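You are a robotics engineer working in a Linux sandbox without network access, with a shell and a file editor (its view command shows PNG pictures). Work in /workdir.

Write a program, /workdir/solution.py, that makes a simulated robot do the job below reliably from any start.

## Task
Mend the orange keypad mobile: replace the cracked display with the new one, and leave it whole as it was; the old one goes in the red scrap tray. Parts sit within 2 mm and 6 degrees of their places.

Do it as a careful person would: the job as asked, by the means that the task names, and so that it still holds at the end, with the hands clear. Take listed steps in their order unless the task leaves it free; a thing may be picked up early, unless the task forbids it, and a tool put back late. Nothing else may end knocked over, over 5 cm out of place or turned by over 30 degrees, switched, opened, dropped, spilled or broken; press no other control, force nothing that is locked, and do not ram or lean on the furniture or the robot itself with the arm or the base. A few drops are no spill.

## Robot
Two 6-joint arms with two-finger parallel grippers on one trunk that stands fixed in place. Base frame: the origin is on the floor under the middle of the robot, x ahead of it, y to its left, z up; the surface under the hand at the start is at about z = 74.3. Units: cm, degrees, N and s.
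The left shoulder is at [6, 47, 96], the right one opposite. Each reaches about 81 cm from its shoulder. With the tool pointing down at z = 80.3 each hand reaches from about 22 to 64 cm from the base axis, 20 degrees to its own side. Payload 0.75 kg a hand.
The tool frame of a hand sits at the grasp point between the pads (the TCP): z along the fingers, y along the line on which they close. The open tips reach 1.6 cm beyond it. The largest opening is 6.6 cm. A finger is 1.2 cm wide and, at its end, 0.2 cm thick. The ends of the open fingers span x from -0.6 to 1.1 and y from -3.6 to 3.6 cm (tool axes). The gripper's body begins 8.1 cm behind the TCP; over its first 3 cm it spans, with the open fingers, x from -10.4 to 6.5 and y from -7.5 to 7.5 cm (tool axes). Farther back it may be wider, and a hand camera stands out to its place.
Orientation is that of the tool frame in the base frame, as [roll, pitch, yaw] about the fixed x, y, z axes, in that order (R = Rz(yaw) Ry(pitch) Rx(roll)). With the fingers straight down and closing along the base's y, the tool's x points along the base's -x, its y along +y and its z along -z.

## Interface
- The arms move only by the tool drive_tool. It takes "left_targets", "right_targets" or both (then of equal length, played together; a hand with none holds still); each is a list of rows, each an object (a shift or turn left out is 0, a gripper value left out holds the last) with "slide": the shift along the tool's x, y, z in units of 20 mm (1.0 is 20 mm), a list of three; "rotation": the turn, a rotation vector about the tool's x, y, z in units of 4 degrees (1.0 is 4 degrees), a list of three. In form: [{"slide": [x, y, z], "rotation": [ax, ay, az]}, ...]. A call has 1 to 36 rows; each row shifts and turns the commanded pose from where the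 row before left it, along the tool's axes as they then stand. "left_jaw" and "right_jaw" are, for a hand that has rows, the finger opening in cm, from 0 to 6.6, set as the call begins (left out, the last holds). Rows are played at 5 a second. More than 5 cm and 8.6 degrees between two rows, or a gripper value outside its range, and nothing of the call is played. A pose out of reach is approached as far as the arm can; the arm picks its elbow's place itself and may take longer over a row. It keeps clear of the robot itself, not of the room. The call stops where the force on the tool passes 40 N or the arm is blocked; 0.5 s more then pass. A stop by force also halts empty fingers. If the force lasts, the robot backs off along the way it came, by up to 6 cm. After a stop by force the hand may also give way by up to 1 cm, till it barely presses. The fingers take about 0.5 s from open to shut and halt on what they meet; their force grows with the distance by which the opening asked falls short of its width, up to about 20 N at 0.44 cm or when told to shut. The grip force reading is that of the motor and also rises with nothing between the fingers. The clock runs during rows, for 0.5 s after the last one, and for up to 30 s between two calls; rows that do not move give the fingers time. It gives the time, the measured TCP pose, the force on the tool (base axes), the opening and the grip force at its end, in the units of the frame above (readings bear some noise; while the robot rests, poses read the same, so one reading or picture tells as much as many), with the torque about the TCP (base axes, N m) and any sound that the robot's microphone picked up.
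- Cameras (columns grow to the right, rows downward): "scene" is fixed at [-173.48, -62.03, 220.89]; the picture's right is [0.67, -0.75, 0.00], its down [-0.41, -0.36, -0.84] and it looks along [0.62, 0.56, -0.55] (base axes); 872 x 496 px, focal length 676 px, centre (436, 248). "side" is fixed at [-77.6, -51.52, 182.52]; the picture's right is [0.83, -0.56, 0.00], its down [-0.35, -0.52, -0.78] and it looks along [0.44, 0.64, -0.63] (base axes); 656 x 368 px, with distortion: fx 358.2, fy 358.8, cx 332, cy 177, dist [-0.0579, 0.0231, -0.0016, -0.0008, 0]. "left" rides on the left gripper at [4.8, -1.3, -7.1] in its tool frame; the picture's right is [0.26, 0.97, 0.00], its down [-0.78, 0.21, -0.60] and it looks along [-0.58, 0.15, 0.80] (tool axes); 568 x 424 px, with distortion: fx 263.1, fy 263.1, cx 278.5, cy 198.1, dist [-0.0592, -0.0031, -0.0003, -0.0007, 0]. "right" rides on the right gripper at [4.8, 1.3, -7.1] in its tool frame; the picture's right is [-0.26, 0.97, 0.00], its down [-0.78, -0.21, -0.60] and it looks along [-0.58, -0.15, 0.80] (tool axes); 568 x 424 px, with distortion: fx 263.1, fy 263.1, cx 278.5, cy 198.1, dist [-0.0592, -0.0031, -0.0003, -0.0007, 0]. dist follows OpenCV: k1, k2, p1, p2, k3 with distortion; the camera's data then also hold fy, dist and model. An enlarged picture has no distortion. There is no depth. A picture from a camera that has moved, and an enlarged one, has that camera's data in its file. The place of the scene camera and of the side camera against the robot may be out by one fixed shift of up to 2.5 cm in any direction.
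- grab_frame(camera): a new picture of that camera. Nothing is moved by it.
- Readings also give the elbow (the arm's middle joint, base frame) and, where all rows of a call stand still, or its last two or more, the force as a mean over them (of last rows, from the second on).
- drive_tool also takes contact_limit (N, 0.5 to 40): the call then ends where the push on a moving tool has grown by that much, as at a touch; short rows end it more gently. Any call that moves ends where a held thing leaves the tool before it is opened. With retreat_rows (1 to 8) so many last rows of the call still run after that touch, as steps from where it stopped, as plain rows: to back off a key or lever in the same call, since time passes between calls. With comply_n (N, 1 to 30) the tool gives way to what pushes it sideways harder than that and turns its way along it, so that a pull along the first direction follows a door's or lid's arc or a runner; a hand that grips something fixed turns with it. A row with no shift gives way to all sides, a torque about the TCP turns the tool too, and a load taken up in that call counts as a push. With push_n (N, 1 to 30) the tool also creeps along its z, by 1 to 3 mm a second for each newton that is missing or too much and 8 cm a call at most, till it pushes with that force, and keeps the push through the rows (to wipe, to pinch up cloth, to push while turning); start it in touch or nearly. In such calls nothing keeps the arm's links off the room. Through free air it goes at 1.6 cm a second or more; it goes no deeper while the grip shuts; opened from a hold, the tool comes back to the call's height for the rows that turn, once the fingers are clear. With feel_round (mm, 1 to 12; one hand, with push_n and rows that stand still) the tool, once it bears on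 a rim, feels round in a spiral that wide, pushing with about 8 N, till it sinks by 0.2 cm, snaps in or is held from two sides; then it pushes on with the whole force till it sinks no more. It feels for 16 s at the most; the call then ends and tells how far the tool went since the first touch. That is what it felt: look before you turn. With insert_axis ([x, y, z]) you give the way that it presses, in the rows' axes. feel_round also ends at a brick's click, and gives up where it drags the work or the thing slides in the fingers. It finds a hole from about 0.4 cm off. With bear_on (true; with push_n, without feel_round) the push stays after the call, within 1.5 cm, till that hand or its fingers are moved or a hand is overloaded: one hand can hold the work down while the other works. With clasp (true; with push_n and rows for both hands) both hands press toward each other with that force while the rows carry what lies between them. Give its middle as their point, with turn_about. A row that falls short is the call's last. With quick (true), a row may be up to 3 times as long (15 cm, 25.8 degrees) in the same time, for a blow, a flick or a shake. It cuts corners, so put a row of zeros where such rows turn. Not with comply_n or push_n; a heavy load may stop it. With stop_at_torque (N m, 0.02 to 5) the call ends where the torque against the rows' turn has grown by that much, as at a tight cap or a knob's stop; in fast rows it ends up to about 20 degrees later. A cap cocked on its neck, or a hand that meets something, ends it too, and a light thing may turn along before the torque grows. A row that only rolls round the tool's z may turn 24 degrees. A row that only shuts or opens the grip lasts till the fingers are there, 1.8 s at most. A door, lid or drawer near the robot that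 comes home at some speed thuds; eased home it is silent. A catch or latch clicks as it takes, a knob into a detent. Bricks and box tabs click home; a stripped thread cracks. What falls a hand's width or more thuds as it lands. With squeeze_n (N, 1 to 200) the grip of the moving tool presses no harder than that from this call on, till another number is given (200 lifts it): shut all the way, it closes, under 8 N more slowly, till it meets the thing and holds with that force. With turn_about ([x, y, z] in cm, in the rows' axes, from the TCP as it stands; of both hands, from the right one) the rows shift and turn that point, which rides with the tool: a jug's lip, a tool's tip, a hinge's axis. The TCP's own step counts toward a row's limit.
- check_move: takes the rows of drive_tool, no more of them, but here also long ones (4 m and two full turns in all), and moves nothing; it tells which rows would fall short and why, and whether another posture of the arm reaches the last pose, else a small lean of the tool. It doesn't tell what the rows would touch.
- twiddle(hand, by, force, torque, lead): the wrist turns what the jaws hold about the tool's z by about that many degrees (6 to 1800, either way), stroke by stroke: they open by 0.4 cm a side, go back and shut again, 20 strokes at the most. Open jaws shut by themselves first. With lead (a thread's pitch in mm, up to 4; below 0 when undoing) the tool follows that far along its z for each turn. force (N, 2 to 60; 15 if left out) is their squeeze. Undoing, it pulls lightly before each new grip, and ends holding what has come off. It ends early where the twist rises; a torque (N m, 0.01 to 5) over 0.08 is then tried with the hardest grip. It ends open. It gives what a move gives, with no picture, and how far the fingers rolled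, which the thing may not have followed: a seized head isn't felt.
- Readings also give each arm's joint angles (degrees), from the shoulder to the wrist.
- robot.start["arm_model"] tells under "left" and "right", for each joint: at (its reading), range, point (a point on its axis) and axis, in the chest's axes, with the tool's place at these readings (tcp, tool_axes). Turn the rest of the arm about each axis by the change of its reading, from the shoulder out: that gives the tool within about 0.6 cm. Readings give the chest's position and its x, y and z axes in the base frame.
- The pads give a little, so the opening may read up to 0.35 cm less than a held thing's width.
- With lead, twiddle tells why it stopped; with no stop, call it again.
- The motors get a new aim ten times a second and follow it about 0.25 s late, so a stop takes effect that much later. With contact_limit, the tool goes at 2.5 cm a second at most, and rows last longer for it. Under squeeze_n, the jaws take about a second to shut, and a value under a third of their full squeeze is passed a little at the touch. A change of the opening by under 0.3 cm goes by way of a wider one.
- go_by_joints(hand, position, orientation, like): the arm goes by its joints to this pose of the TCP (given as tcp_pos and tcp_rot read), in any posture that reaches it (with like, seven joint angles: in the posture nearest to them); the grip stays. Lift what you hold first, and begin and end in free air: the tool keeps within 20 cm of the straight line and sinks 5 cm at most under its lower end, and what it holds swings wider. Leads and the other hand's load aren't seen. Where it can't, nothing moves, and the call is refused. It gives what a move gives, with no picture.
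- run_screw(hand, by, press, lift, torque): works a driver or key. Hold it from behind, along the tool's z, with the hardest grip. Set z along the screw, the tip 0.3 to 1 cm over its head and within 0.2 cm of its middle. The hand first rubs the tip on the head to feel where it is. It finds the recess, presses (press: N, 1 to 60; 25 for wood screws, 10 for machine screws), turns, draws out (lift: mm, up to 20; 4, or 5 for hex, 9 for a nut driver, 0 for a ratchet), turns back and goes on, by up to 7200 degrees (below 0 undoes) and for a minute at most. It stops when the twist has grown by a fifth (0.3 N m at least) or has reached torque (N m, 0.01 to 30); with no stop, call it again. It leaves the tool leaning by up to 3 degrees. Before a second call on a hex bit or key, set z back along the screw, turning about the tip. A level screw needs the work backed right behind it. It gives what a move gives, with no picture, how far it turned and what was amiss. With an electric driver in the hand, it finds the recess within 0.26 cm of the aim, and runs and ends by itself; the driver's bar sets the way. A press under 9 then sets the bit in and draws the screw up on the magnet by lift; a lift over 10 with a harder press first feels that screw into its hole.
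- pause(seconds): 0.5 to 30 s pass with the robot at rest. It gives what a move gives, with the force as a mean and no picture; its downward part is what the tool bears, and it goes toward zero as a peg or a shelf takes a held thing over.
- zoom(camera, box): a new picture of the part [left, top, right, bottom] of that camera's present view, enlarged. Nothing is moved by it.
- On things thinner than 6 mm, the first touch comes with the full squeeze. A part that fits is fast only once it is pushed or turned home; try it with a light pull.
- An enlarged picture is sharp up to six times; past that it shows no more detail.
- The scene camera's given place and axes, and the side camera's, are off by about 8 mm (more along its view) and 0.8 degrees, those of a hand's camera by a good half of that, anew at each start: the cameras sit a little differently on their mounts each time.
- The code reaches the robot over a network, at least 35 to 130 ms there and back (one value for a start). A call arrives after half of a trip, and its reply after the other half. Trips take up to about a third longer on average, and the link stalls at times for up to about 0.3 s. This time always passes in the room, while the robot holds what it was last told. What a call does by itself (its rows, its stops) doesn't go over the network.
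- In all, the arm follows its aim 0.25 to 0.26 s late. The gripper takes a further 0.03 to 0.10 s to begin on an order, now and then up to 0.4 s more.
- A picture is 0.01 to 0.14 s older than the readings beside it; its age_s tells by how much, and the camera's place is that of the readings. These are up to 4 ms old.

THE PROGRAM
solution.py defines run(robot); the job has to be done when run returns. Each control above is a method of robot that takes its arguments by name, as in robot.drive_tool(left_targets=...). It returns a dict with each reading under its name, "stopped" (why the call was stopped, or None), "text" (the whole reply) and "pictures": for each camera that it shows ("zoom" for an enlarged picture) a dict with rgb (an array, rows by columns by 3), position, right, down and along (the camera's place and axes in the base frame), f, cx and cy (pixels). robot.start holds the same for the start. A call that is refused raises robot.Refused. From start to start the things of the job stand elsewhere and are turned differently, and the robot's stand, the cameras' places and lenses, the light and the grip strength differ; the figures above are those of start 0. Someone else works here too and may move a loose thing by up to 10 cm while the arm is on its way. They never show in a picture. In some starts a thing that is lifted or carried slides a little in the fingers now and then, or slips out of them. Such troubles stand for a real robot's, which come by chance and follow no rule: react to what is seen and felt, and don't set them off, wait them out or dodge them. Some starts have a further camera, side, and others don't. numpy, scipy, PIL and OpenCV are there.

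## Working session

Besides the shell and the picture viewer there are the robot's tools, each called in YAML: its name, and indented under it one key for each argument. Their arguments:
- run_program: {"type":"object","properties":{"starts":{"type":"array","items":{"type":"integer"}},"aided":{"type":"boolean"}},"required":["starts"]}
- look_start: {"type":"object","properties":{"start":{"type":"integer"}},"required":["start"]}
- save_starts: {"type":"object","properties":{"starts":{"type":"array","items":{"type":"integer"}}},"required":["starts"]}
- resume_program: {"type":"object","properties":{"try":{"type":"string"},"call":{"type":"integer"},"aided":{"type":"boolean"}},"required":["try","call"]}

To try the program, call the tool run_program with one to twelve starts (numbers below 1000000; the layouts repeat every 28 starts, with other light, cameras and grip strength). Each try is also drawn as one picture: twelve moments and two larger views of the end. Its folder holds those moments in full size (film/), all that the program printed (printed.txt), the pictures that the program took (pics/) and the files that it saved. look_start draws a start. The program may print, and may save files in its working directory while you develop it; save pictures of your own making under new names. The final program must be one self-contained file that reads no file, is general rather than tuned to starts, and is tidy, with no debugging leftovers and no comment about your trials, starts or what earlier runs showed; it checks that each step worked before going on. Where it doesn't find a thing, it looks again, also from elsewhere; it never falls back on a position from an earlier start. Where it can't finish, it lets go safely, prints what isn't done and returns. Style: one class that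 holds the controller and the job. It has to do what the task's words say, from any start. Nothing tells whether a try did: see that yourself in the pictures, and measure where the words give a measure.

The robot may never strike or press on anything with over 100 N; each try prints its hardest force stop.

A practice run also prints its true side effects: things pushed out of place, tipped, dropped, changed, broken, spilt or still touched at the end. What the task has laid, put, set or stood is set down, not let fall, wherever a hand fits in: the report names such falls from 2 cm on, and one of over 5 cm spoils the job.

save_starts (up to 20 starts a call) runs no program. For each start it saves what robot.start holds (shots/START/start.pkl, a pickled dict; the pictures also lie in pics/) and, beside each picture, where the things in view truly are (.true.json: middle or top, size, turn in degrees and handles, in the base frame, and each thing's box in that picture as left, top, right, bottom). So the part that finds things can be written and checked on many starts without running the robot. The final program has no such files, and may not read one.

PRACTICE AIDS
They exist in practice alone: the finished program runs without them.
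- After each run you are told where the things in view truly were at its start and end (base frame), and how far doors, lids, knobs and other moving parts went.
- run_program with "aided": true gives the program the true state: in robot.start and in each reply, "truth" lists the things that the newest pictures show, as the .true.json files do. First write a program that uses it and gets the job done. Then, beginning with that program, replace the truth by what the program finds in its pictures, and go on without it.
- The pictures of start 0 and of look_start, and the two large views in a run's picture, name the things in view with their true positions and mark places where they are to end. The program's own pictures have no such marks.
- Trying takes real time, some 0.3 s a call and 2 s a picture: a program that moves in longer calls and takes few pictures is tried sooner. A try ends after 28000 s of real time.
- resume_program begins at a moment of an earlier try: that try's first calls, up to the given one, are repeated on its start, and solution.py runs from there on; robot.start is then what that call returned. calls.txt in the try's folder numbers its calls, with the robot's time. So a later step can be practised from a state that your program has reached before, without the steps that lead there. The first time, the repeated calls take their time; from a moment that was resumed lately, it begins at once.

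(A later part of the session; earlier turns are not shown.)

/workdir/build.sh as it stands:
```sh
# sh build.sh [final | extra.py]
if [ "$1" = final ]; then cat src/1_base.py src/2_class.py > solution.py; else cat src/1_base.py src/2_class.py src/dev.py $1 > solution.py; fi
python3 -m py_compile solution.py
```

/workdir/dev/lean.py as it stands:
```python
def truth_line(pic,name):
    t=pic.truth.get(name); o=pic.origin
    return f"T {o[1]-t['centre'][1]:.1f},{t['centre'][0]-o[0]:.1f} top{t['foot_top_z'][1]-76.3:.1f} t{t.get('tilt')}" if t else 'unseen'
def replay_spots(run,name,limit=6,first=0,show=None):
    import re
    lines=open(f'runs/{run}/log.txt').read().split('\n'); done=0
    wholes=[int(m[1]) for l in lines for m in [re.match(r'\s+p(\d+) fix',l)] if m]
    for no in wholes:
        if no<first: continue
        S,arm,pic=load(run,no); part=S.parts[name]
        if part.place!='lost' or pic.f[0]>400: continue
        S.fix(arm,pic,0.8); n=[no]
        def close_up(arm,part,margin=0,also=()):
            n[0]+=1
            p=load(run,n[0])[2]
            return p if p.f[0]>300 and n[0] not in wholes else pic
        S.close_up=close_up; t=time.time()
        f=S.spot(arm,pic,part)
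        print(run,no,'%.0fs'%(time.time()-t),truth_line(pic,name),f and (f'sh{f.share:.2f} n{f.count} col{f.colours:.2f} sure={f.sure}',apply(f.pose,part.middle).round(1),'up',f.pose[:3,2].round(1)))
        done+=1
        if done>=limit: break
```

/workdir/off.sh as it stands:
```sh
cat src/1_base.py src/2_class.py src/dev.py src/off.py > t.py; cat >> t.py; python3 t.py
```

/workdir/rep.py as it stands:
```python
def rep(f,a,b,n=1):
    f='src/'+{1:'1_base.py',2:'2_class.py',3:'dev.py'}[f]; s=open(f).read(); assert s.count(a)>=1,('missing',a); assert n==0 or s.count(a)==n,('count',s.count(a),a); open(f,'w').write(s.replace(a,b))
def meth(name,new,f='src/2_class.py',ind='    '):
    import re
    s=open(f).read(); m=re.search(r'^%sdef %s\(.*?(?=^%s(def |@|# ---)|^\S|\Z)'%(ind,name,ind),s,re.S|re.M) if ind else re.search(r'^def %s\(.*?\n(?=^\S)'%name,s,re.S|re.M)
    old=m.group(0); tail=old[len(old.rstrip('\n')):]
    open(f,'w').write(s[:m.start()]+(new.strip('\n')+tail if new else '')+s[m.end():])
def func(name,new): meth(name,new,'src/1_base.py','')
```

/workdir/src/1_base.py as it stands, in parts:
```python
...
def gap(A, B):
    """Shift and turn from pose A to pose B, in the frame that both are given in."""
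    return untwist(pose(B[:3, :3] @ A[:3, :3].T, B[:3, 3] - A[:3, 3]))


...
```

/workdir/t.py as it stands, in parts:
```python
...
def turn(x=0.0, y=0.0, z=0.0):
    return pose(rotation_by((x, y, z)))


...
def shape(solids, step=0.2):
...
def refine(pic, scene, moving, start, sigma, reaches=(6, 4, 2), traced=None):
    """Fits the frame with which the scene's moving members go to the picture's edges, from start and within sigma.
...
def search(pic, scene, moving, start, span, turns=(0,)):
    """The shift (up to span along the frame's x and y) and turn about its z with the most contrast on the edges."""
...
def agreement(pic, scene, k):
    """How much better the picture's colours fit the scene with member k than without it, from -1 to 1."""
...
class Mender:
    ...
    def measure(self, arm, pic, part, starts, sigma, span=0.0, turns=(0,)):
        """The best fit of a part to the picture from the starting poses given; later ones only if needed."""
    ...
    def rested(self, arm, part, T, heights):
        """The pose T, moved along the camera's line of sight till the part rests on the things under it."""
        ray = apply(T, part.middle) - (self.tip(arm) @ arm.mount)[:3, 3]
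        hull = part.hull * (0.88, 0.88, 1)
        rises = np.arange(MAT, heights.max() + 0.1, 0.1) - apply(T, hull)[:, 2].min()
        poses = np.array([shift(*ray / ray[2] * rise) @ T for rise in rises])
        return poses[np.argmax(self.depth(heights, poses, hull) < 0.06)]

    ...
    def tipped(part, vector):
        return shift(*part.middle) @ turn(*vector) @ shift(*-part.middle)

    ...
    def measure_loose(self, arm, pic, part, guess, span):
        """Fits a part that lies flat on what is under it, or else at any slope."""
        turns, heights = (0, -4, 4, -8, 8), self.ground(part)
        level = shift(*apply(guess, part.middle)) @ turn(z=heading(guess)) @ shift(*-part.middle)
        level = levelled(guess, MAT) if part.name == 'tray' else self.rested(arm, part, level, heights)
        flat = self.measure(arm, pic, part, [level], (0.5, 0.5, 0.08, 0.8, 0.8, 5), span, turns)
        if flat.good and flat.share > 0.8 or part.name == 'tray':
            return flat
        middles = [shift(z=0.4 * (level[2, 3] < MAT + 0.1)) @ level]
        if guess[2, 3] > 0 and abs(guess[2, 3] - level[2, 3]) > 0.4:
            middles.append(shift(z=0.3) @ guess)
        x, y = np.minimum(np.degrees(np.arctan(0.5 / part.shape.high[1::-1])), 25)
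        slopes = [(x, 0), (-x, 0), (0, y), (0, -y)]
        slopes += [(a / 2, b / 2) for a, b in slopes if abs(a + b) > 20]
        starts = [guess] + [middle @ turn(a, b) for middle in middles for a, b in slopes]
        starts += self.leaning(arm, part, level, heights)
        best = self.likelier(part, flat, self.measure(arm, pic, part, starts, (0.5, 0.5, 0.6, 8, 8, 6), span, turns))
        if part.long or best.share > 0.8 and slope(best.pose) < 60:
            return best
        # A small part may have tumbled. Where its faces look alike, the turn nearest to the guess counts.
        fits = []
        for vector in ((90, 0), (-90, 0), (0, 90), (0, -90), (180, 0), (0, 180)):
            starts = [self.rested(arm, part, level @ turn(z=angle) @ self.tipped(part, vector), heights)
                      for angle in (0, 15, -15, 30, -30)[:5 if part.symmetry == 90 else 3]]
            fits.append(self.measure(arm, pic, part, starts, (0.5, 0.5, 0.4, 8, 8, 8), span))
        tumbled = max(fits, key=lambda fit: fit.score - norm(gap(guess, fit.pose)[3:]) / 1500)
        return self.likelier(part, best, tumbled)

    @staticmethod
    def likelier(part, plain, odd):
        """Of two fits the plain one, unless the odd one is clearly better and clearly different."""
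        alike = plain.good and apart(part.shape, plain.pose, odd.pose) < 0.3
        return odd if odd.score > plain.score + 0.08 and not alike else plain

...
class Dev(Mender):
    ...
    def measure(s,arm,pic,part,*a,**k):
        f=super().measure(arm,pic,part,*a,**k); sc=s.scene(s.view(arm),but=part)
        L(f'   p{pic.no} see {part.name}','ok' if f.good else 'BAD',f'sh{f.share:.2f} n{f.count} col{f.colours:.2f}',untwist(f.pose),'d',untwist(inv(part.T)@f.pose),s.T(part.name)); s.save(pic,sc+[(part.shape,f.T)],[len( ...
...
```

```bash
cd /workdir && sed -n 880,1150p src/2_class.py
```

```text
        # The lower finger has to come down outside a leaning part's low side, which overhangs, and slide in under it.
        inward = goal[2, 1] * np.r_[unit(goal[:2, 1]), 0] * (abs(goal[2, 1]) > 0.25)
        goal, before = shift(*-0.9 * inward) @ goal, np.inf
        self.glide(arm, [shift(z=1.4) @ goal], 0.5)
        for attempt in range(4):
            over = self.settle(arm, goal)
            if -0.17 < over < (0.7 if feels else 0.3) and norm(gap(goal, self.tip(arm))[:2]) < 0.3:
                break
            if attempt == 3 or min(over, before) > 0.4 and abs(over - before) < 0.1:
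                raise RuntimeError(f'the fingers do not get to the {part.title}')
            before = over
        close = self.depth(self.heights(), goal, finger_points(arm.opening)) > -0.15
        if (part.low < 0.2 or inward.any()) and over < 0.11 and close:
            self.swing(arm, goal[2, 3] - 0.3, 0.1, 2)
        elif feels and over > 0.2:
            part.T = shift(z=over) @ part.T
        if inward.any():
            self.glide(arm, [shift(*0.9 * inward) @ self.tip(arm)], 0.2)

    @staticmethod
    def landmarks(part):
        """Points on the jig's rim that a picture of a part's seat should take in."""
        return [(part.seat[0, 3] + x, y, 0) for x in (-3, 3) for y in (-3.8, 3.8)]

    def carry(self, arm, goal):
        """Lifts the held part and carries it to above a pose, as low as what lies on the way allows."""
        part = arm.held
        hand = apply(inv(arm.grasp), np.vstack([finger_points(arm.opening), HAND_BODY]))
        heights = grown(self.heights(part), 0.7)
        # The phone's pins stand over its shell, and on its way the arm keeps its height to a centimetre only.
        heights[heights > 0.8] = np.maximum(heights[heights > 0.8], 1.3)
        heights = np.maximum(heights, MAT + 1.6)
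        way = gap(part.T, goal)
        count = int(max(norm(way[:2]), norm(way[3:]) / 6)) + 2
        poses = np.array([between(part.T, goal, share) for share in np.linspace(0, 1, count)])
        z = poses[:, 2, 3] + self.depth(heights, poses, np.vstack([part.hull, hand])) + CLEARANCE
        poses[:, 2, 3] = [z[max(i - 1, 0):i + 4].max() for i in range(count)]
        tips = poses @ inv(arm.grasp)
        if poses[0, 2, 3] > part.T[2, 3] + 0.2:
            self.glide(arm, tips[:1], 0.7)
            if poses[0, 2, 3] > part.T[2, 3] + 0.25 and not self.lift(arm, poses[0, 2, 3] - part.T[2, 3]):
                raise RuntimeError(f'the {part.title} is caught')
        self.glide(arm, tips[1:], 1.3)

    def let_go(self, arm, place):
        part, arm.held = arm.held, None
        part.place = place
        self.relax(arm, arm.gripped + (0.8 if part.name in ('old', 'new') else 1.0), 4)
        self.rise(arm, 2)

    def set_down(self, arm, goal, place):
        """Lowers the held part onto the mat or the tray's floor, lets go and checks that it lies there."""
        part = arm.held
        self.measure_held(arm)
        if self.settle(arm, shift(z=-0.1) @ goal @ inv(arm.grasp), 0.3) > 0.8:
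            self.clutter[height_map([(part.shape, part.T)]) > MAT] = 1
            raise RuntimeError(f'something is in the way under the {part.title}')
        self.let_go(arm, place)
        pic = self.close_up(arm, part, 0.8)
        fit = self.measure(arm, pic, part, [part.T, goal], (0.4, 0.4, 0.2, 2, 2, 4), 0.5, (0, -4, 4))
        if not fit.good or slope(goal) > 5:
            fit = self.measure_loose(arm, pic, part, part.T, 0.8)
        if not fit.good:
            self.lose(part, 'does not lie where it was set down')
        part.T = fit.pose

    def put_on_mat(self, arm, goal):
        """Sets the held part down at the goal, or at another spot if that is no longer free."""
        part = arm.held
        for _ in range(3):
            if goal is not None:
                self.carry(arm, goal)
                self.overview(arm)
            heights = grown(self.heights(part), 0.35)
            spots, costs = self.free_spots(part, heights)
            if goal is not None and any(norm(gap(spot, goal)[:2]) < 0.8 for spot in spots):
                return self.set_down(arm, goal, 'mat')
            grip = Record(**{**vars(part.grip), 'T': inv(arm.grasp)})
            move = self.best_move(part, [grip], 'mat', spots, costs, heights)
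            if move is None:
                break
            goal = move.goal
        raise RuntimeError(f'there is no room on the mat for the {part.title}')

    def put_in_tray(self, arm, goal):
        part, tray = arm.held, self.parts['tray']
        self.carry(arm, shift(z=0.01) @ goal)
        self.glide(arm, [shift(z=tray.T[2, 3] + tray.shape.high[2] + 1 - part.T[2, 3]) @ self.tip(arm)])
        pic = self.photograph(arm)
        self.fix(arm, pic, 0.6)
        fit = self.measure_loose(arm, pic, tray, tray.T, 1.2)
        if not fit.good or fit.share < 0.6:
            self.lose(tray, 'is not where it was')
        goal, tray.T = fit.pose @ inv(tray.T) @ goal, fit.pose
        self.glide(arm, [shift(z=part.T[2, 3] - goal[2, 3]) @ goal @ inv(arm.grasp)], 0.5)
        self.set_down(arm, goal, 'tray')

    def misfit(self, part, T=None):
        """How far a part is off its seat: sideways at its worst corner, and the heights of middle and top corner."""
        corners = box_corners(part.shape.low, part.shape.high * (1, 1, 0)) * (1, 1, 0)
        error = apply(inv(part.seat) @ (part.T if T is None else T), corners) - corners
        return Record(side=norm(error[:, :2], axis=1).max(), height=error[:, 2].mean(), top=error[:, 2].max())

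    def sight_seat(self, arm):
        pic = self.close_up(arm, arm.held, 0.3, self.landmarks(arm.held))
        if not self.fix(arm, pic):
            self.fix(arm, self.photograph(arm), 0.6)
        self.measure_held(arm, pic)

    def insert(self, arm):
        """Lowers the held part into its seat; where it lands on the rim, lifts it, looks again and tries anew."""
        part = arm.held
        if part.long:
            # A long part hides the jig, so the last look at that is taken from beside it.
            for y in np.copysign(4.5, part.T[1, 3]) * np.array([1, -1]):
                beside = shift(y=y) @ part.seat
                if np.isfinite(self.strain(arm, beside @ inv(arm.grasp))):
                    self.carry(arm, beside)
                    self.overview(arm)
                    break
        self.carry(arm, part.seat)
        self.sight_seat(arm)
        for attempt in range(10):
            angle = np.radians(137 * attempt)
            aside = 0.08 * (attempt > 1) * np.array([np.cos(angle), np.sin(angle)])
            home = part.seat @ inv(arm.grasp)
            self.settle(arm, shift(*aside, part.rim + 0.15) @ home, 0.05)
            if self.lower(arm, home[2, 3] - 0.05) < part.rim - 0.1 and part.clicks:
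                self.bear_down(arm, 0.3)
            self.sight_seat(arm)
            miss = self.misfit(part)
            low = miss.height < min(0.24 + PROUD * bool(part.clicks), part.rim - 0.1)
            if miss.side < 0.2 and low or part.clicks and self.clicks >= part.clicks:
                self.let_go(arm, 'loose')
                part.unchecked = True
                self.inspect(arm, part)
                return
            self.lift(arm, max(part.rim + 0.9 - miss.height, 0.4))
        raise RuntimeError(f'the {part.title} does not go into its seat')

    def click_home(self, part):
        """Presses frame or cover home with both fingertips. If it stays high, what is under it has to be checked."""
        top = part.seat[2, 3] + (part.shape.high[2] if part.name == 'cover' else 1.15)
        heights = grown(self.heights(), 0.35)
        for x in (0.9, 1.6) if part.name == 'frame' else (0, -2.5, 2.5):
            point = shift(x, 0, top + 0.1)
            grips = [Record(arm=arm, T=hand_pose(direction, lean), cost=abs(lean - 15) / 12 + (arm is not self.active))
                     for arm in self.arms for direction in (0, 180) for lean in LEANS[:5]]
            grip = min(grips, key=lambda g: g.cost + self.cost(g, point[None], heights, True)[0])
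            arm = grip.arm
            self.travel(arm, shift(z=2) @ point @ grip.T, 4.2)
            self.inspect(arm, part)
            if part.place != 'seat':
                return
            self.settle(arm, point @ grip.T, 0.15)
            for degrees in (0.3, 0.8, 1.4, 2.2):
                if self.clicks < part.clicks or degrees < 2:
                    self.bear_down(arm, degrees)
            self.rise(arm, 1.5, 0.3)
            if self.clicks >= part.clicks:
                part.T, part.unchecked, self.clicks = part.seat, False, part.clicks
                return
        # The snap may have gone unheard.
        self.check_seat(part, PROUD)
        if part.place == 'seat':
            self.clicks = part.clicks
        else:
            for name in ['board'] if part.name == 'frame' else STACK[1:4]:
                self.parts[name].unchecked = True

    def back_off(self):
        """After a failed step: sets down what the hand still holds, opens it and takes it up."""
        arm = self.active
        for attempt in range(4 if arm else 0):
            try:
                if arm.held and attempt == 0:
                    self.put_on_mat(arm, None)
                elif arm.held:
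                    part = arm.held
                    self.lower(arm, self.tip(arm)[2, 3] + self.depth(self.heights(part), part.T, part.hull))
                    self.let_go(arm, 'lost')
                self.relax(arm, max(arm.opening, arm.gripped + 0.6))
                self.rise(arm, max(3.5 - self.tip(arm)[2, 3], 0.5))
                return self.take_aim(arm)
            except (RuntimeError, self.robot.Refused) as trouble:
                print(f'Backing off: {trouble}.')

    # ---------------------------------------------------------------- the job

    def bring(self, part, place):
        """One move of a part toward its place."""
        for leeway in (1, 1, 2, 4):
            move = self.plan(part, place, self.reservations(part)) or self.plan(part, place)
            if move is None and part.place == 'seat':
                raise RuntimeError(f'there is no way to move the {part.title}')
            if move is None:
                self.lose(part, 'cannot be taken as it seems to lie')
            if self.pick(part, move.grip, leeway):
                break
        else:
            self.lose(part, 'seems to lie otherwise at each look')
        if move.place == 'seat':
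            self.insert(move.grip.arm)
        elif move.place == 'tray':
            self.put_in_tray(move.grip.arm, move.goal)
        else:
            self.put_on_mat(move.grip.arm, move.goal)

    def unfinished(self):
        """The parts that are not yet as they are to end, in the order of the work."""
        return [part for part in (self.parts[name] for name in ['old', 'new'] + STACK[::-1])
                if part.place != ('tray' if part.name == 'old' else 'seat') or self.clicks < part.clicks
                or part.unchecked]

    @staticmethod
    def on_jig(part):
        points = apply(part.T, part.hull)
        return part.place == 'seat' or ((np.abs(points[:, :2]) < (8.8, 3.8)).all(1) & (points[:, 2] > -0.5)).any()

    def step(self):
        """Does the next thing that the state of the work calls for."""
        for thing in self.parts.values():
            if thing.place == 'lost' and (thing.name != 'tray' or self.parts['old'].place != 'tray'):
                return self.find(thing)
        part, frame = self.unfinished()[0], self.parts['frame']
        if part.place == 'seat' and part.clicks:
            return self.click_home(part)
        in_the_way = [other for other in map(self.parts.get, ABOVE[part.name]) if self.on_jig(other)]
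        if not in_the_way and part.place == 'seat' and part.unchecked:
            return self.check_seat(part, 0.7 * part.rim)
        if not in_the_way:
            return self.bring(part, 'tray' if part.name == 'old' else 'seat')
        # A frame that is not held by its catch would come up with the parts in its pockets.
        if in_the_way[0].name in STACK[1:4] and frame.place == 'seat' and self.clicks < frame.clicks:
            return self.click_home(frame)
        return self.bring(in_the_way[0], 'mat')

    def mend(self):
        self.find_phone()
        self.survey()
        failures = 0
        for _ in range(STEPS):
            if not self.unfinished():
                return
            try:
                self.step()
            except (RuntimeError, self.robot.Refused) as trouble:
                print(f'Trying again: {trouble}.')
                self.back_off()
                failures += 1
                if failures > FAILURES:
                    raise
        raise RuntimeError('the work does not get on')

    def work(self):
        try:
            self.mend()
            print('The new display is in, the phone is closed and the cracked display lies in the tray.')
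        except (RuntimeError, self.robot.Refused) as trouble:
            left = ', '.join(part.title for part in self.unfinished())
            print(f'Not finished: {trouble}. Not in place: {left or "nothing"}.')
        try:
            self.back_off()
            if self.active:
                self.retire(self.active)
        except (RuntimeError, self.robot.Refused) as trouble:
            print(f'The hand could not be taken clear: {trouble}.')


def run(robot):
    Mender(robot).work()
```

```bash
cd /workdir && python3 - <<'E'
from rep import *
rep(2, """            fits.append(self.measure(arm, pic, part, starts, (0.5, 0.5, 0.4, 8, 8, 8), span))
        tumbled = max(fits, key=lambda fit: fit.score - norm(gap(guess, fit.pose)[3:]) / 1500)
        return self.likelier(part, best, tumbled)
""", """            upright = np.abs(starts[0][2, :3]) > 0.5
            fit = self.measure(arm, pic, part, starts, np.r_[np.where(upright, 0.08, 0.5), np.where(upright, 8, 2)], span)
            fits += [fit] * (fit.colours > 0.15)
        tumbled = max(fits, key=lambda fit: fit.score - norm(gap(guess, fit.pose)[3:]) / 1500, default=best)
        return self.likelier(part, best, tumbled)
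""")
E
sed -n '/^def search/,/^def agreement/p' src/1_base.py | head -20; sh build.sh; cat src/off.py
```

```text
def search(pic, scene, moving, start, span, turns=(0,)):
    """The shift (up to span along the frame's x and y) and turn about its z with the most contrast on the edges."""
    edges = visible_edges(pic, scene, moving)
    if len(edges.X) < 8:
        return start
    some = np.linspace(0, len(edges.X) - 1, min(len(edges.X), 260)).astype(int)
    points, directions = apply(inv(start), edges.X[some]), edges.direction[some] @ start[:3, :3]
    scale = pic.f[0] / np.median(edges.X[:, 2])
    blur = float(np.clip(span * scale / 9, 1.2, 5.0))
    image, step = cv2.GaussianBlur(pic.rgb, (0, 0), blur * 0.6), blur * 1.2 / scale
    steps = np.arange(-np.ceil(span / step), np.ceil(span / step) + 1) * step
    shifts = np.stack(np.meshgrid(steps, steps, [0.0]), -1).reshape(-1, 3)
    best = (-np.inf, start)
    for angle in turns:
        R = rotation_by((0, 0, angle))
        turned = points @ R.T
        uv = project(pic, apply(start, turned[None] + shifts[:, None]))
        tangent = unit(project(pic, apply(start, turned + 0.01 * directions @ R.T)) - project(pic, apply(start, turned)))
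        normal = np.c_[-tangent[:, 1], tangent[:, 0]] * blur
        rise = ((sample(image, uv + normal) - sample(image, uv - normal)) * edges.weights[some]).sum(2)
import zlib,glob,sys
def L(*a): builtins.print(*a)
print=builtins.print
def restore(st,start=0):
    d=pickle.load(open(f'shots/{start}/start.pkl','rb'))
    S=Mender(Record(start=d,Refused=ValueError)); S.estimate=st['estimate']; S.covariance=st['covariance']
    for a,b in zip(S.arms,st['arms']): a.__dict__.update(b); a.held=a.held and S.parts[a.held]
    by={a.side:a for a in S.arms}; S.active=by.get(st['active']); S.by=by
    for n,p in st['parts'].items():
        S.parts[n].__dict__.update(p)
        if 'grip' in p: S.parts[n].grip=Record(**{**p['grip'],'arm':by[p['grip']['arm']]})
    S.clutter=st['clutter'].astype('f4'); S.ribs=st.get('ribs',st['clutter']*np.nan).astype('f4'); S.mat_seen=st['mat_seen']; S.off_mat=st.get('off_mat',S.off_mat); S.clicks=st['clicks']
    return S
def load(run,no):
    d=pickle.loads(zlib.decompress(open(glob.glob(f'runs/{run}/p{no:03d}.pkl')[0],'rb').read()))
    S=restore(d['state']); arm=S.by[d['side']]; d['shot']['rgb']=cv2.imdecode(d['shot']['rgb'],-1)
    pic=picture(d['shot'],arm.gain,S.scene(S.view(arm))); pic.hidden=finger_mask(pic,arm.mount,arm.opening); pic.raw=d['shot']['rgb']; pic.truth=d['truth']; pic.origin=d['origin']; pic.no=no
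    return S,arm,pic
def final(run): 
    m,st=pickle.load(open(glob.glob(f'runs/{run}/moves.pkl')[0],'rb')); return restore(st),m
def rect(pic,T,z,xr,yr,s=80,step=1):
    xs=np.arange(xr[0],xr[1],1/s); ys=np.arange(yr[1],yr[0],-1/s)
    im=np.clip(sample(pic.rgb,project(pic,apply(T,np.stack([*np.meshgrid(xs,ys),np.full((len(ys),len(xs)),z)],-1)))),0,255).astype('u1')
    for x in np.arange(np.ceil(xr[0]),xr[1],step):
        u=int(round((x-xr[0])*s)); im[::6,min(u,im.shape[1]-1)]=(255,0,0); cv2.putText(im,f'{x:g}',(u+2,11),0,.4,(255,255,0))
    for y in np.arange(np.ceil(yr[0]+1e-6),yr[1],step):
        v=int(round((yr[1]-y)*s)); im[min(v,len(im)-1),::6]=(255,0,0); cv2.putText(im,f'{y:g}',(2,v-2),0,.4,(255,255,0))
    return im
def tile(ims,cols,out='m.png'):
    h=max(i.shape[0] for i in ims);w=max(i.shape[1] for i in ims); rows=(len(ims)+cols-1)//cols
    M=np.zeros((rows*h,cols*w,3),np.uint8)
    for k,i in enumerate(ims): M[k//cols*h:k//cols*h+i.shape[0],k%cols*w:k%cols*w+i.shape[1]]=i
    cv2.imwrite(out,M[:,:,::-1])
def mapimg(S,extra=(),s=2,text=''):
    H=S.heights(extra=extra,surroundings=False); im=np.zeros(H.shape+(3,),'u1'); c=np.fmax(S.clutter,S.ribs)
    im[np.isnan(c)]=(40,40,40); im[c<.3]=(60,110,170); im[c>=.3]=(150,60,60); im[S.off_mat>0]//=2
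    m=H>MAT+.05; im[m]=np.clip(120+(H[m,None]+2)*30,0,255)
    im=cv2.resize(im[::-1],None,fx=s,fy=s,interpolation=0); cv2.putText(im,text,(3,14),0,.5,(255,255,0)); return im
def residuals(pic,S,arm,part,T):
    """mean outward residual (cm) of each solid's edges, by side, with xy/yaw refitted at the known height"""
    view=S.view(arm); others=S.scene(view,but=part); k=len(others)
    f=refine(pic,others+[(part.shape,view@T)],[k],view@T,(.2,.2,.001,.01,.01,2),(6,4,2)); sc=others+[(part.shape,f.T)]
    e=visible_edges(pic,sc,[k]); r,found,_=edge_offsets(pic,e,5); P=apply(inv(f.T),e.X); sh=part.shape
    i=norm(P[:,None]-sh.points[None],axis=2).argmin(1); out=np.cross(sh.directions[i],[0,0,1.])
    px=((project(pic,e.X+1e-3*out@f.T[:3,:3].T)-e.uv)*e.normal).sum(1)*1e3; d=r/px; res={}
    for o in np.unique(sh.owners[i]):
        for name,v in (('+x',(1,0,0)),('-x',(-1,0,0)),('+y',(0,1,0)),('-y',(0,-1,0))):
            m=(sh.owners[i]==o)&(out@np.array(v)>.7)&found
            if m.sum()>1: res[f'{o}{name}']=round(float(np.median(d[m])),3)
    return res,overlay(pic,sc,[k],str(pic.no))
```

```bash
cd /workdir && python3 - <<'E'
from rep import *
rep(2, """            upright = np.abs(starts[0][2, :3]) > 0.5
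            fit = self.measure(arm, pic, part, starts, np.r_[np.where(upright, 0.08, 0.5), np.where(upright, 8, 2)], span)
            fits += [fit] * (fit.colours > 0.15)
""", """            fit = self.measure(arm, pic, part, starts, (0.5, 0.5, 0.08, 2, 2, 8), span, turns, inv(tumble))
            fits += [fit] * (fit.colours > 0.15)
""")
rep(2, """            starts = [self.rested(arm, part, level @ turn(z=angle) @ self.tipped(part, vector), heights)
""", """            tumble = self.tipped(part, vector)
            starts = [self.rested(arm, part, level @ turn(z=angle) @ tumble, heights)
""")
meth('measure', '''    def measure(self, arm, pic, part, starts, sigma, span=0.0, turns=(0,), axes=np.eye(4)):
        """The best fit of a part to the picture from the starting poses given; later ones only if needed.

        sigma, span and turns refer to the axes, which are given in the part's frame.
        """
        view, best = self.view(arm), None
        others = self.scene(view, but=part)
        k = len(others)

        def scene(T):
            return others + [(part.shape, T @ inv(axes))]

        for start in starts:
            T = view @ start @ axes
            if span:
                T = search(pic, scene(T), [k], T, span, turns)
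            fit = refine(pic, scene(T), [k], T, sigma, (8, 5, 3, 2))
            fit.pose, fit.colours = inv(view) @ fit.T @ inv(axes), agreement(pic, scene(fit.T), k)
            fit.score = fit.share * min(1, fit.count / 20) + 0.5 * fit.colours
            fit.sure = fit.share > 0.68 and fit.count >= max(40, 0.1 * len(part.shape.points))
            fit.good = fit.share > 0.45 and fit.count >= 10 and fit.colours > 0.12 or fit.share > 0.8 and fit.count >= 60
            if best is None or fit.score > best.score + 0.02:
                best = fit
            if best.good and best.share > 0.8:
                break
        return best
''')
E
grep -n "def measure" -A12 src/dev.py | head -50; sh build.sh; (cat dev/lean.py; echo "replay_spots('037_start18','camera',6,42); replay_spots('037_start18','battery',1,28); replay_spots('037_start21','camera',6,137); replay_spots('037_start19','speaker',6,164)") | sh off.sh
```

```text
56:    def measure(s,arm,pic,part,*a,**k):
57-        f=super().measure(arm,pic,part,*a,**k); sc=s.scene(s.view(arm),but=part)
58-        L(f'   p{pic.no} see {part.name}','ok' if f.good else 'BAD',f'sh{f.share:.2f} n{f.count} col{f.colours:.2f}',untwist(f.pose),'d',untwist(inv(part.T)@f.pose),s.T(part.name)); s.save(pic,sc+[(part.shape,f.T)],[len(sc)],part.name); return f
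59-    def calibrate(s,arm):
60-        m=arm.mount; ok=super().calibrate(arm); L('mount',arm.side,ok,arm.mount[:3,3]-m[:3,3]); return ok
61-    def glide(s,arm,goals,step=1.5,opening=None):
62-        q0=arm.q; super().glide(arm,goals,step,opening); e=gap(goals[-1],s.tip(arm))
63-        s.moves.append((arm.side,step,bool(arm.held),q0,s.joints(arm,goals[-1]),arm.q,inverse(arm,arm.aim),e))
64-    def play(s,arm,commands,opening=None):
65-        q0=arm.q; super().play(arm,commands,opening)
66-        if len(commands)==1: s.steps.append((arm.side,commands[0]-q0-sag(q0),arm.q-q0))
67-        if s.verbose and arm.held: L('      ->',untwist(inv(arm.held.seat)@arm.held.T),'did',arm.q-q0,'F',s.robot.last[arm.side+'_force'][2])
68-    steps=[]
037_start18 43 27s T 12.1,-0.9 top-0.8 t90 ('sh0.56 n43 col0.29 sure=False', array([12.3, -1. , -1.5]), 'up', array([ 1., -0.,  0.]))
037_start18 47 1s T 12.1,-0.9 top-0.8 t90 None
037_start18 48 15s T 12.1,-0.9 top-0.8 t90 None
037_start18 51 1s T 12.1,-0.9 top-0.8 t90 None
037_start18 52 8s T 12.1,-0.9 top-0.8 t90 ('sh0.59 n50 col0.73 sure=False', array([12. , -0.9, -1.5]), 'up', array([-1., -0.,  0.]))
037_start18 54 14s T 12.1,-0.9 top-0.8 t90 ('sh0.49 n46 col0.38 sure=False', array([ -3. , -24.2,  -0.8]), 'up', array([ 0. , -0.6,  0.8]))
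037_start18 30 51s T 2.8,-7.2 top0.1 t164 ('sh0.74 n76 col0.48 sure=True', array([ 3.2, -6.2,  1.9]), 'up', array([-0. ,  0.3,  1. ]))
037_start21 137 16s T 9.5,-0.2 top-0.8 t90 ('sh0.56 n27 col0.73 sure=False', array([ 9.5, -0.2, -1.2]), 'up', array([ 1. , -0.1, -0. ]))
037_start21 140 14s T 9.5,-0.2 top-0.8 t90 ('sh0.63 n22 col0.26 sure=False', array([ 9.4, -0. , -1.3]), 'up', array([-1. ,  0.2, -0. ]))
037_start21 143 16s T 9.5,-0.2 top-0.8 t90 ('sh0.51 n39 col0.75 sure=False', array([ 9.3, -0.3, -1.4]), 'up', array([-0.3, -1. , -0. ]))
037_start21 146 8s unseen None
037_start21 148 9s T 9.5,-0.2 top-0.8 t90 ('sh0.67 n41 col0.73 sure=False', array([ 9.3,  0.1, -1.5]), 'up', array([0.1, 1. , 0. ]))
037_start21 150 1s T 9.5,-0.2 top-0.8 t90 None
037_start19 165 7s T 5.5,-8.8 top-0.5 t90 ('sh0.76 n29 col0.74 sure=False', array([ 5.5, -8.9, -1.3]), 'up', array([-1. , -0.3, -0. ]))
037_start19 167 16s T 5.5,-8.8 top-0.5 t90 None
037_start19 171 7s T 5.5,-8.8 top-0.5 t90 ('sh0.76 n50 col0.76 sure=True', array([ 5.6, -8.7, -1.3]), 'up', array([1. , 0.3, 0. ]))
037_start19 175 16s T 5.5,-8.8 top-0.5 t90 None
037_start19 179 16s T 5.5,-8.8 top-0.5 t90 ('sh0.81 n35 col0.56 sure=False', array([ 5.4, -8.9, -1.3]), 'up', array([-1. , -0.3, -0. ]))
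037_start19 183 16s T 5.5,-8.8 top-0.5 t90 None
```

```bash
cd /workdir && python3 - <<'E'
from rep import *
rep(2, "(0.5, 0.5, 0.08, 2, 2, 8), span, turns, inv(tumble))", "(0.5, 0.5, 0.15, 7, 7, 8), span, axes=inv(tumble))")
rep(3, "sc+[(part.shape,f.T)]", "sc+[(part.shape,s.view(arm)@f.pose)]")
E
sh build.sh; (cat dev/lean.py; echo "replay_spots('037_start18','camera',6,42); replay_spots('037_start18','battery',1,28); replay_spots('037_start21','camera',6,137); replay_spots('037_start19','speaker',6,164)") | sh off.sh
```

```text
037_start18 43 22s T 12.1,-0.9 top-0.8 t90 ('sh0.66 n42 col0.29 sure=False', array([12.3, -1. , -1.5]), 'up', array([1., 0., 0.]))
037_start18 47 1s T 12.1,-0.9 top-0.8 t90 None
037_start18 48 13s T 12.1,-0.9 top-0.8 t90 None
037_start18 51 1s T 12.1,-0.9 top-0.8 t90 None
037_start18 52 7s T 12.1,-0.9 top-0.8 t90 ('sh0.62 n40 col0.73 sure=False', array([12. , -0.9, -1.5]), 'up', array([-1. , -0.1,  0. ]))
037_start18 54 13s T 12.1,-0.9 top-0.8 t90 ('sh0.49 n46 col0.38 sure=False', array([ -3. , -24.2,  -0.8]), 'up', array([ 0. , -0.6,  0.8]))
037_start18 30 21s T 2.8,-7.2 top0.1 t164 ('sh0.89 n108 col0.90 sure=True', array([ 2.7, -7.4, -1.3]), 'up', array([-0. , -0.3, -1. ]))
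037_start21 137 14s T 9.5,-0.2 top-0.8 t90 ('sh0.65 n31 col0.80 sure=False', array([ 9.2, -0.2, -1. ]), 'up', array([-0.1, -1. , -0.1]))
037_start21 140 13s T 9.5,-0.2 top-0.8 t90 ('sh0.59 n20 col0.26 sure=False', array([ 9.4, -0. , -1.3]), 'up', array([-1. ,  0.2, -0. ]))
037_start21 143 14s T 9.5,-0.2 top-0.8 t90 ('sh0.66 n56 col0.77 sure=False', array([ 9.3, -0.3, -1.2]), 'up', array([-0.3, -1. ,  0.1]))
037_start21 146 7s unseen None
037_start21 148 8s T 9.5,-0.2 top-0.8 t90 ('sh0.67 n44 col0.77 sure=False', array([ 9.3,  0.2, -1.5]), 'up', array([-0. ,  1. ,  0.1]))
037_start21 150 1s T 9.5,-0.2 top-0.8 t90 None
037_start19 165 6s T 5.5,-8.8 top-0.5 t90 ('sh0.69 n27 col0.74 sure=False', array([ 5.5, -8.9, -1.3]), 'up', array([-1. , -0.3, -0. ]))
037_start19 167 15s T 5.5,-8.8 top-0.5 t90 ('sh0.51 n40 col0.73 sure=False', array([ 5.7, -8.7, -1.3]), 'up', array([1. , 0.3, 0. ]))
037_start19 171 14s T 5.5,-8.8 top-0.5 t90 ('sh0.57 n46 col0.78 sure=False', array([ 5.7, -8.7, -1.3]), 'up', array([1. , 0.3, 0.1]))
037_start19 175 14s T 5.5,-8.8 top-0.5 t90 None
037_start19 179 15s T 5.5,-8.8 top-0.5 t90 ('sh0.81 n35 col0.56 sure=False', array([ 5.4, -8.9, -1.3]), 'up', array([-1. , -0.3, -0. ]))
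037_start19 183 15s T 5.5,-8.8 top-0.5 t90 None
```

run_program:
  starts: [18,19,20,21,22,23,24,25,26,27]
  aided: true

```text
start 18: the program ran to its end; ended at 857 s after 775 calls; force stops 0; side effects: none; picture: runs/038_start18/film.png
truly, at the start (base frame, cm): new display middle [49.2, -11.6, 75.1], turned -95.0 degrees; front shell middle [45.0, 4.0, 76.9], turned -90.0 degrees; grey middle frame middle [45.0, 4.0, 77.3], turned -90.0 degrees; orange back cover middle [45.0, 4.0, 78.2], turned -90.0 degrees; red scrap tray top [32.0, -16.0, 74.7], turned -93.0 degrees; red scrap tray middle [32.0, -16.0, 75.5], turned -93.0 degrees; white spray pump middle [28.5, -34.3, 78.7], turned -90.0 degrees; yellow cloth middle [46.0, -37.5, 75.5]; phone repair leaflet middle [77.8, -2.8, 87.3], turned -91.0 degrees
truly, at the end (base frame, cm): new display middle [45.0, 0.8, 76.9], turned -90.0 degrees; blue main board middle [45.0, 4.0, 77.4], turned -90.0 degrees; green phone battery middle [45.0, 6.9, 77.8], turned -90.0 degrees; black speaker box middle [44.9, 0.6, 77.8], turned -90.0 degrees; camera module middle [44.9, -1.2, 77.8], turned -90.0 degrees; front shell middle [45.0, 4.0, 76.9], turned -90.0 degrees; grey middle frame middle [45.0, 4.0, 77.3], turned -90.0 degrees; orange back cover middle [45.0, 4.0, 78.2], turned -90.0 degrees; cracked display middle [32.3, -16.0, 75.0], turned -93.0 degrees; red scrap tray top [32.4, -16.0, 74.7], turned -93.0 degrees; white spray pump middle [28.5, -34.3, 78.7], turned -90.0 degrees; yellow cloth middle [46.0, -37.5, 75.5]; red scrap tray middle [32.4, -16.0, 75.5], turned -93.0 degrees
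Trying again: the camera module does not go into its seat.
The new display is in, the phone is closed and the cracked display lies in the tray.

start 19: the program ran to its end; ended at 673 s after 566 calls; force stops 0; side effects: none; picture: runs/038_start19/film.png
truly, at the start (base frame, cm): new display middle [52.8, -20.7, 75.1], turned -100.0 degrees; front shell middle [45.0, -1.0, 76.9], turned -90.0 degrees; grey middle frame middle [45.0, -1.0, 77.3], turned -90.0 degrees; orange back cover middle [45.0, -1.0, 78.2], turned -90.0 degrees; red scrap tray top [32.0, -21.0, 74.7], turned -93.0 degrees; white spray pump middle [28.5, -39.3, 78.7], turned -90.0 degrees; red scrap tray middle [32.0, -21.0, 75.5], turned -93.0 degrees; yellow cloth middle [46.0, -42.5, 75.5]; phone repair leaflet middle [74.1, -10.1, 87.3], turned -82.0 degrees
truly, at the end (base frame, cm): new display middle [45.0, -4.2, 76.9], turned -90.0 degrees; blue main board middle [45.0, -1.0, 77.4], turned -90.0 degrees; green phone battery middle [45.0, 1.9, 77.8], turned -90.0 degrees; black speaker box middle [44.9, -4.5, 77.8], turned -90.0 degrees; camera module middle [44.9, -6.2, 77.8], turned -90.0 degrees; front shell middle [45.0, -1.0, 76.9], turned -90.0 degrees; grey middle frame middle [45.0, -1.0, 77.3], turned -90.0 degrees; orange back cover middle [45.0, -1.0, 78.2], turned -90.0 degrees; cracked display middle [32.3, -20.8, 75.0], turned -94.0 degrees; red scrap tray top [31.9, -21.0, 74.7], turned -93.0 degrees; white spray pump middle [28.5, -39.3, 78.7], turned -90.0 degrees; red scrap tray middle [31.9, -21.0, 75.5], turned -93.0 degrees; yellow cloth middle [46.0, -42.5, 75.5]
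The new display is in, the phone is closed and the cracked display lies in the tray.

start 20: the program ran to its end; ended at 938 s after 873 calls; force stops 0; side effects: none; picture: runs/038_start20/film.png
truly, at the start (base frame, cm): new display middle [49.2, -14.7, 74.9], turned -53.0 degrees; front shell middle [45.0, -1.0, 76.9], turned -90.0 degrees; grey middle frame middle [45.0, -1.0, 77.3], turned -90.0 degrees; orange back cover middle [45.0, -1.0, 78.2], turned -90.0 degrees; red scrap tray top [32.0, -21.0, 74.7], turned -93.0 degrees; white spray pump middle [28.5, -39.3, 78.7], turned -90.0 degrees; red scrap tray middle [32.0, -21.0, 75.5], turned -93.0 degrees; yellow cloth middle [46.0, -42.5, 75.5]; phone repair leaflet middle [74.2, -0.8, 87.3], turned -97.0 degrees
truly, at the end (base frame, cm): new display middle [45.0, -4.2, 76.9], turned -90.0 degrees; blue main board middle [45.0, -1.0, 77.4], turned -90.0 degrees; green phone battery middle [45.0, 1.8, 77.8], turned -90.0 degrees; black speaker box middle [45.0, -4.4, 77.8], turned -90.0 degrees; camera module middle [45.0, -6.2, 77.8], turned -90.0 degrees; front shell middle [45.0, -1.0, 76.9], turned -90.0 degrees; grey middle frame middle [45.0, -1.0, 77.3], turned -90.0 degrees; orange back cover middle [45.0, -1.0, 78.2], turned -90.0 degrees; cracked display middle [32.1, -20.9, 75.0], turned -93.0 degrees; red scrap tray top [32.0, -21.0, 74.7], turned -93.0 degrees; white spray pump middle [28.5, -39.3, 78.7], turned -90.0 degrees; red scrap tray middle [32.0, -21.0, 75.5], turned -93.0 degrees; yellow cloth middle [46.0, -42.5, 75.5]
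Trying again: the new display does not go into its seat.
Trying again: a move is out of the right arm's reach.
The new display is in, the phone is closed and the cracked display lies in the tray.

start 21: the program ran to its end; ended at 785 s after 638 calls; force stops 0; side effects: none; picture: runs/038_start21/film.png
truly, at the start (base frame, cm): new display middle [57.7, -18.9, 74.6], turned -57.0 degrees; front shell middle [50.0, -6.0, 76.9], turned -90.0 degrees; grey middle frame middle [50.0, -6.0, 77.3], turned -90.0 degrees; orange back cover middle [50.0, -6.0, 78.2], turned -90.0 degrees; red scrap tray top [43.0, -26.9, 74.7], turned 95.0 degrees; white spray pump middle [33.5, -44.3, 78.7], turned -90.0 degrees; red scrap tray middle [43.0, -26.9, 75.5], turned 95.0 degrees; yellow cloth middle [51.0, -47.5, 75.5]; phone repair leaflet middle [77.1, -9.1, 87.3], turned -91.0 degrees
truly, at the end (base frame, cm): new display middle [50.0, -9.3, 76.9], turned -90.0 degrees; front shell middle [50.0, -6.0, 76.9], turned -90.0 degrees; grey middle frame middle [50.0, -6.0, 77.3], turned -90.0 degrees; orange back cover middle [50.0, -6.0, 78.2], turned -90.0 degrees; cracked display middle [43.1, -27.0, 75.0], turned -85.0 degrees; red scrap tray top [43.3, -26.8, 74.7], turned 95.0 degrees; white spray pump middle [33.5, -44.3, 78.7], turned -90.0 degrees; red scrap tray middle [43.3, -26.8, 75.5], turned 95.0 degrees; yellow cloth middle [51.0, -47.5, 75.5]
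The new display is in, the phone is closed and the cracked display lies in the tray.

start 22: the program ran to its end; ended at 743 s after 628 calls; force stops 0; side effects: none; picture: runs/038_start22/film.png
truly, at the start (base frame, cm): new display middle [52.9, -28.4, 75.1], turned -90.0 degrees; front shell middle [50.0, -6.0, 76.9], turned -90.0 degrees; grey middle frame middle [50.0, -6.0, 77.3], turned -90.0 degrees; orange back cover middle [50.0, -6.0, 78.2], turned -90.0 degrees; red scrap tray top [37.0, -26.0, 74.7], turned -93.0 degrees; white spray pump middle [33.5, -44.3, 78.7], turned -90.0 degrees; red scrap tray middle [37.0, -26.0, 75.5], turned -93.0 degrees; yellow cloth middle [51.0, -47.5, 75.5]
truly, at the end (base frame, cm): new display middle [50.0, -9.3, 76.9], turned -90.0 degrees; front shell middle [50.0, -6.0, 76.9], turned -90.0 degrees; grey middle frame middle [50.0, -6.0, 77.3], turned -90.0 degrees; orange back cover middle [50.0, -6.0, 78.2], turned -90.0 degrees; cracked display middle [37.2, -26.0, 75.0], turned -93.0 degrees; red scrap tray top [37.3, -25.9, 74.7], turned -93.0 degrees; white spray pump middle [33.5, -44.3, 78.7], turned -90.0 degrees; red scrap tray middle [37.3, -25.9, 75.5], turned -93.0 degrees; yellow cloth middle [51.0, -47.5, 75.5]
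The new display is in, the phone is closed and the cracked display lies in the tray.

start 23: the program ran to its end; ended at 709 s after 609 calls; force stops 0; side effects: none; picture: runs/038_start23/film.png
truly, at the start (base frame, cm): new display middle [49.1, 0.2, 74.6], turned -82.0 degrees; front shell middle [45.0, 14.0, 76.9], turned -90.0 degrees; grey middle frame middle [45.0, 14.0, 77.3], turned -90.0 degrees; orange back cover middle [45.0, 14.0, 78.2], turned -90.0 degrees; red scrap tray top [32.0, -6.0, 74.7], turned -93.0 degrees; red scrap tray middle [32.0, -6.0, 75.5], turned -93.0 degrees; white spray pump middle [28.5, -24.3, 78.7], turned -90.0 degrees; yellow cloth middle [46.0, -27.5, 75.5]
truly, at the end (base frame, cm): new display middle [45.0, 10.8, 76.9], turned -90.0 degrees; blue main board middle [45.0, 14.0, 77.4], turned -90.0 degrees; green phone battery middle [44.9, 16.9, 77.8], turned -90.0 degrees; black speaker box middle [45.0, 10.6, 77.8], turned -90.0 degrees; camera module middle [45.0, 8.8, 77.8], turned -90.0 degrees; front shell middle [45.0, 14.0, 76.9], turned -90.0 degrees; grey middle frame middle [45.0, 14.0, 77.3], turned -90.0 degrees; orange back cover middle [45.0, 14.0, 78.2], turned -90.0 degrees; cracked display middle [32.2, -6.1, 75.0], turned -93.0 degrees; red scrap tray top [32.0, -6.0, 74.7], turned -93.0 degrees; white spray pump middle [28.5, -24.3, 78.7], turned -90.0 degrees; yellow cloth middle [46.0, -27.5, 75.5]; red scrap tray middle [32.0, -6.0, 75.5], turned -93.0 degrees; white tray middle [67.8, -38.0, 75.5], turned -90.0 degrees
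Trying again: the new display is not where it was.
The new display is in, the phone is closed and the cracked display lies in the tray.

start 24: the program ran to its end; ended at 682 s after 556 calls; force stops 0; side effects: none; picture: runs/038_start24/film.png
truly, at the start (base frame, cm): new display middle [50.7, -22.0, 75.1], turned -100.0 degrees; front shell middle [45.0, -6.0, 76.9], turned -90.0 degrees; grey middle frame middle [45.0, -6.0, 77.3], turned -90.0 degrees; orange back cover middle [45.0, -6.0, 78.2], turned -90.0 degrees; red scrap tray top [32.0, -26.0, 74.7], turned -93.0 degrees; red scrap tray middle [32.0, -26.0, 75.5], turned -93.0 degrees; white spray pump middle [28.5, -44.3, 78.7], turned -90.0 degrees; yellow cloth middle [46.0, -47.5, 75.5]; phone repair leaflet middle [74.2, -16.6, 87.3], turned -94.0 degrees
truly, at the end (base frame, cm): new display middle [45.0, -9.2, 76.9], turned -90.0 degrees; front shell middle [45.0, -6.0, 76.9], turned -90.0 degrees; grey middle frame middle [45.0, -6.0, 77.3], turned -90.0 degrees; orange back cover middle [45.0, -6.0, 78.2], turned -90.0 degrees; cracked display middle [32.0, -26.0, 75.0], turned -93.0 degrees; red scrap tray top [32.2, -26.0, 74.7], turned -93.0 degrees; white spray pump middle [28.5, -44.3, 78.7], turned -90.0 degrees; red scrap tray middle [32.2, -26.0, 75.5], turned -93.0 degrees; yellow cloth middle [46.0, -47.5, 75.5]
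The new display is in, the phone is closed and the cracked display lies in the tray.

start 25: the program ran to its end; ended at 714 s after 620 calls; force stops 0; side effects: none; picture: runs/038_start25/film.png
truly, at the start (base frame, cm): new display middle [44.7, -12.2, 75.2], turned -78.0 degrees; front shell middle [45.0, 4.0, 76.9], turned -90.0 degrees; grey middle frame middle [45.0, 4.0, 77.3], turned -90.0 degrees; orange back cover middle [45.0, 4.0, 78.2], turned -90.0 degrees; red scrap tray top [32.0, -16.0, 74.7], turned -93.0 degrees; red scrap tray middle [32.0, -16.0, 75.5], turned -93.0 degrees; white spray pump middle [28.5, -34.3, 78.7], turned -90.0 degrees; yellow cloth middle [46.0, -37.5, 75.5]; phone repair leaflet middle [73.8, 9.4, 87.3], turned -84.0 degrees
truly, at the end (base frame, cm): new display middle [45.0, 0.7, 76.9], turned -90.0 degrees; blue main board middle [45.0, 4.0, 77.4], turned -90.0 degrees; green phone battery middle [45.0, 6.9, 77.8], turned -90.0 degrees; black speaker box middle [45.0, 0.6, 77.8], turned -90.0 degrees; camera module middle [45.0, -1.2, 77.8], turned -90.0 degrees; front shell middle [45.0, 4.0, 76.9], turned -90.0 degrees; grey middle frame middle [45.0, 4.0, 77.3], turned -90.0 degrees; orange back cover middle [45.0, 4.0, 78.2], turned -90.0 degrees; cracked display middle [32.1, -15.9, 75.0], turned -93.0 degrees; red scrap tray top [32.0, -16.0, 74.7], turned -93.0 degrees; white spray pump middle [28.5, -34.3, 78.7], turned -90.0 degrees; yellow cloth middle [46.0, -37.5, 75.5]; red scrap tray middle [32.0, -16.0, 75.5], turned -93.0 degrees
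Trying again: the phone does not look as it should.
The new display is in, the phone is closed and the cracked display lies in the tray.

start 26: the program ran to its end; ended at 840 s after 703 calls; force stops 0; side effects: none; picture: runs/038_start26/film.png
truly, at the start (base frame, cm): new display middle [37.4, -14.3, 74.6], turned -73.0 degrees; front shell middle [45.0, -6.0, 76.9], turned -90.0 degrees; grey middle frame middle [45.0, -6.0, 77.3], turned -90.0 degrees; orange back cover middle [45.0, -6.0, 78.2], turned -90.0 degrees; red scrap tray top [32.0, -26.0, 74.7], turned -93.0 degrees; white spray pump middle [28.5, -44.3, 78.7], turned -90.0 degrees; red scrap tray middle [32.0, -26.0, 75.5], turned -93.0 degrees; yellow cloth middle [46.0, -47.5, 75.5]; phone repair leaflet middle [73.5, -2.9, 87.3], turned -98.0 degrees
truly, at the end (base frame, cm): new display middle [45.0, -9.2, 76.9], turned -90.0 degrees; front shell middle [45.0, -6.0, 76.9], turned -90.0 degrees; grey middle frame middle [45.0, -6.0, 77.3], turned -90.0 degrees; orange back cover middle [45.0, -6.0, 78.2], turned -90.0 degrees; cracked display middle [31.9, -25.9, 75.0], turned -93.0 degrees; red scrap tray top [31.7, -26.0, 74.7], turned -93.0 degrees; white spray pump middle [28.5, -44.3, 78.7], turned -90.0 degrees; red scrap tray middle [31.7, -26.0, 75.5], turned -93.0 degrees; yellow cloth middle [46.0, -47.5, 75.5]
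The new display is in, the phone is closed and the cracked display lies in the tray.

start 27: the program ran to its end; ended at 2206 s after 1560 calls; force stops 0; side effects: none; picture: runs/038_start27/film.png
truly, at the start (base frame, cm): new display middle [44.8, -18.3, 75.1], turned -82.0 degrees; front shell middle [45.0, 4.0, 76.9], turned -90.0 degrees; grey middle frame middle [45.0, 4.0, 77.3], turned -90.0 degrees; orange back cover middle [45.0, 4.0, 78.2], turned -90.0 degrees; red scrap tray top [32.0, -16.0, 74.7], turned -93.0 degrees; red scrap tray middle [32.0, -16.0, 75.5], turned -93.0 degrees; white spray pump middle [28.5, -34.3, 78.7], turned -90.0 degrees; yellow cloth middle [46.0, -37.5, 75.5]
truly, at the end (base frame, cm): new display middle [45.0, 0.7, 76.9], turned -90.0 degrees; blue main board middle [45.0, 4.0, 77.4], turned -90.0 degrees; green phone battery middle [45.0, 6.9, 77.8], turned -90.0 degrees; black speaker box middle [45.0, 0.6, 77.8], turned -90.0 degrees; camera module middle [45.0, -1.2, 77.8], turned -91.0 degrees; front shell middle [45.0, 4.0, 76.9], turned -90.0 degrees; grey middle frame middle [45.0, 4.0, 77.3], turned -90.0 degrees; orange back cover middle [45.0, 4.0, 78.2], turned -90.0 degrees; cracked display middle [31.8, -15.9, 75.0], turned -93.0 degrees; red scrap tray top [31.8, -16.0, 74.7], turned -93.0 degrees; white spray pump middle [28.5, -34.3, 78.7], turned -90.0 degrees; yellow cloth middle [46.0, -37.5, 75.5]; red scrap tray middle [31.8, -16.0, 75.5], turned -93.0 degrees
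Trying again: the fingers do not get to the new display.
Trying again: the fingers do not get to the new display.
Trying again: the fingers missed the new display.
Trying again: the fingers do not get to the new display.
Trying again: the fingers do not get to the new display.
Trying again: the fingers missed the new display.
Trying again: the fingers missed the new display.
Trying again: the fingers do not get to the new display.
Trying again: the fingers missed the new display.
Trying again: the fingers missed the new display.
Trying again: the new display cannot be taken as it seems to lie.
Trying again: the camera module does not go into its seat.
Trying again: the camera module does not go into its seat.
Trying again: the camera module does not go into its seat.
The new display is in, the phone is closed and the cracked display lies in the tray.
```

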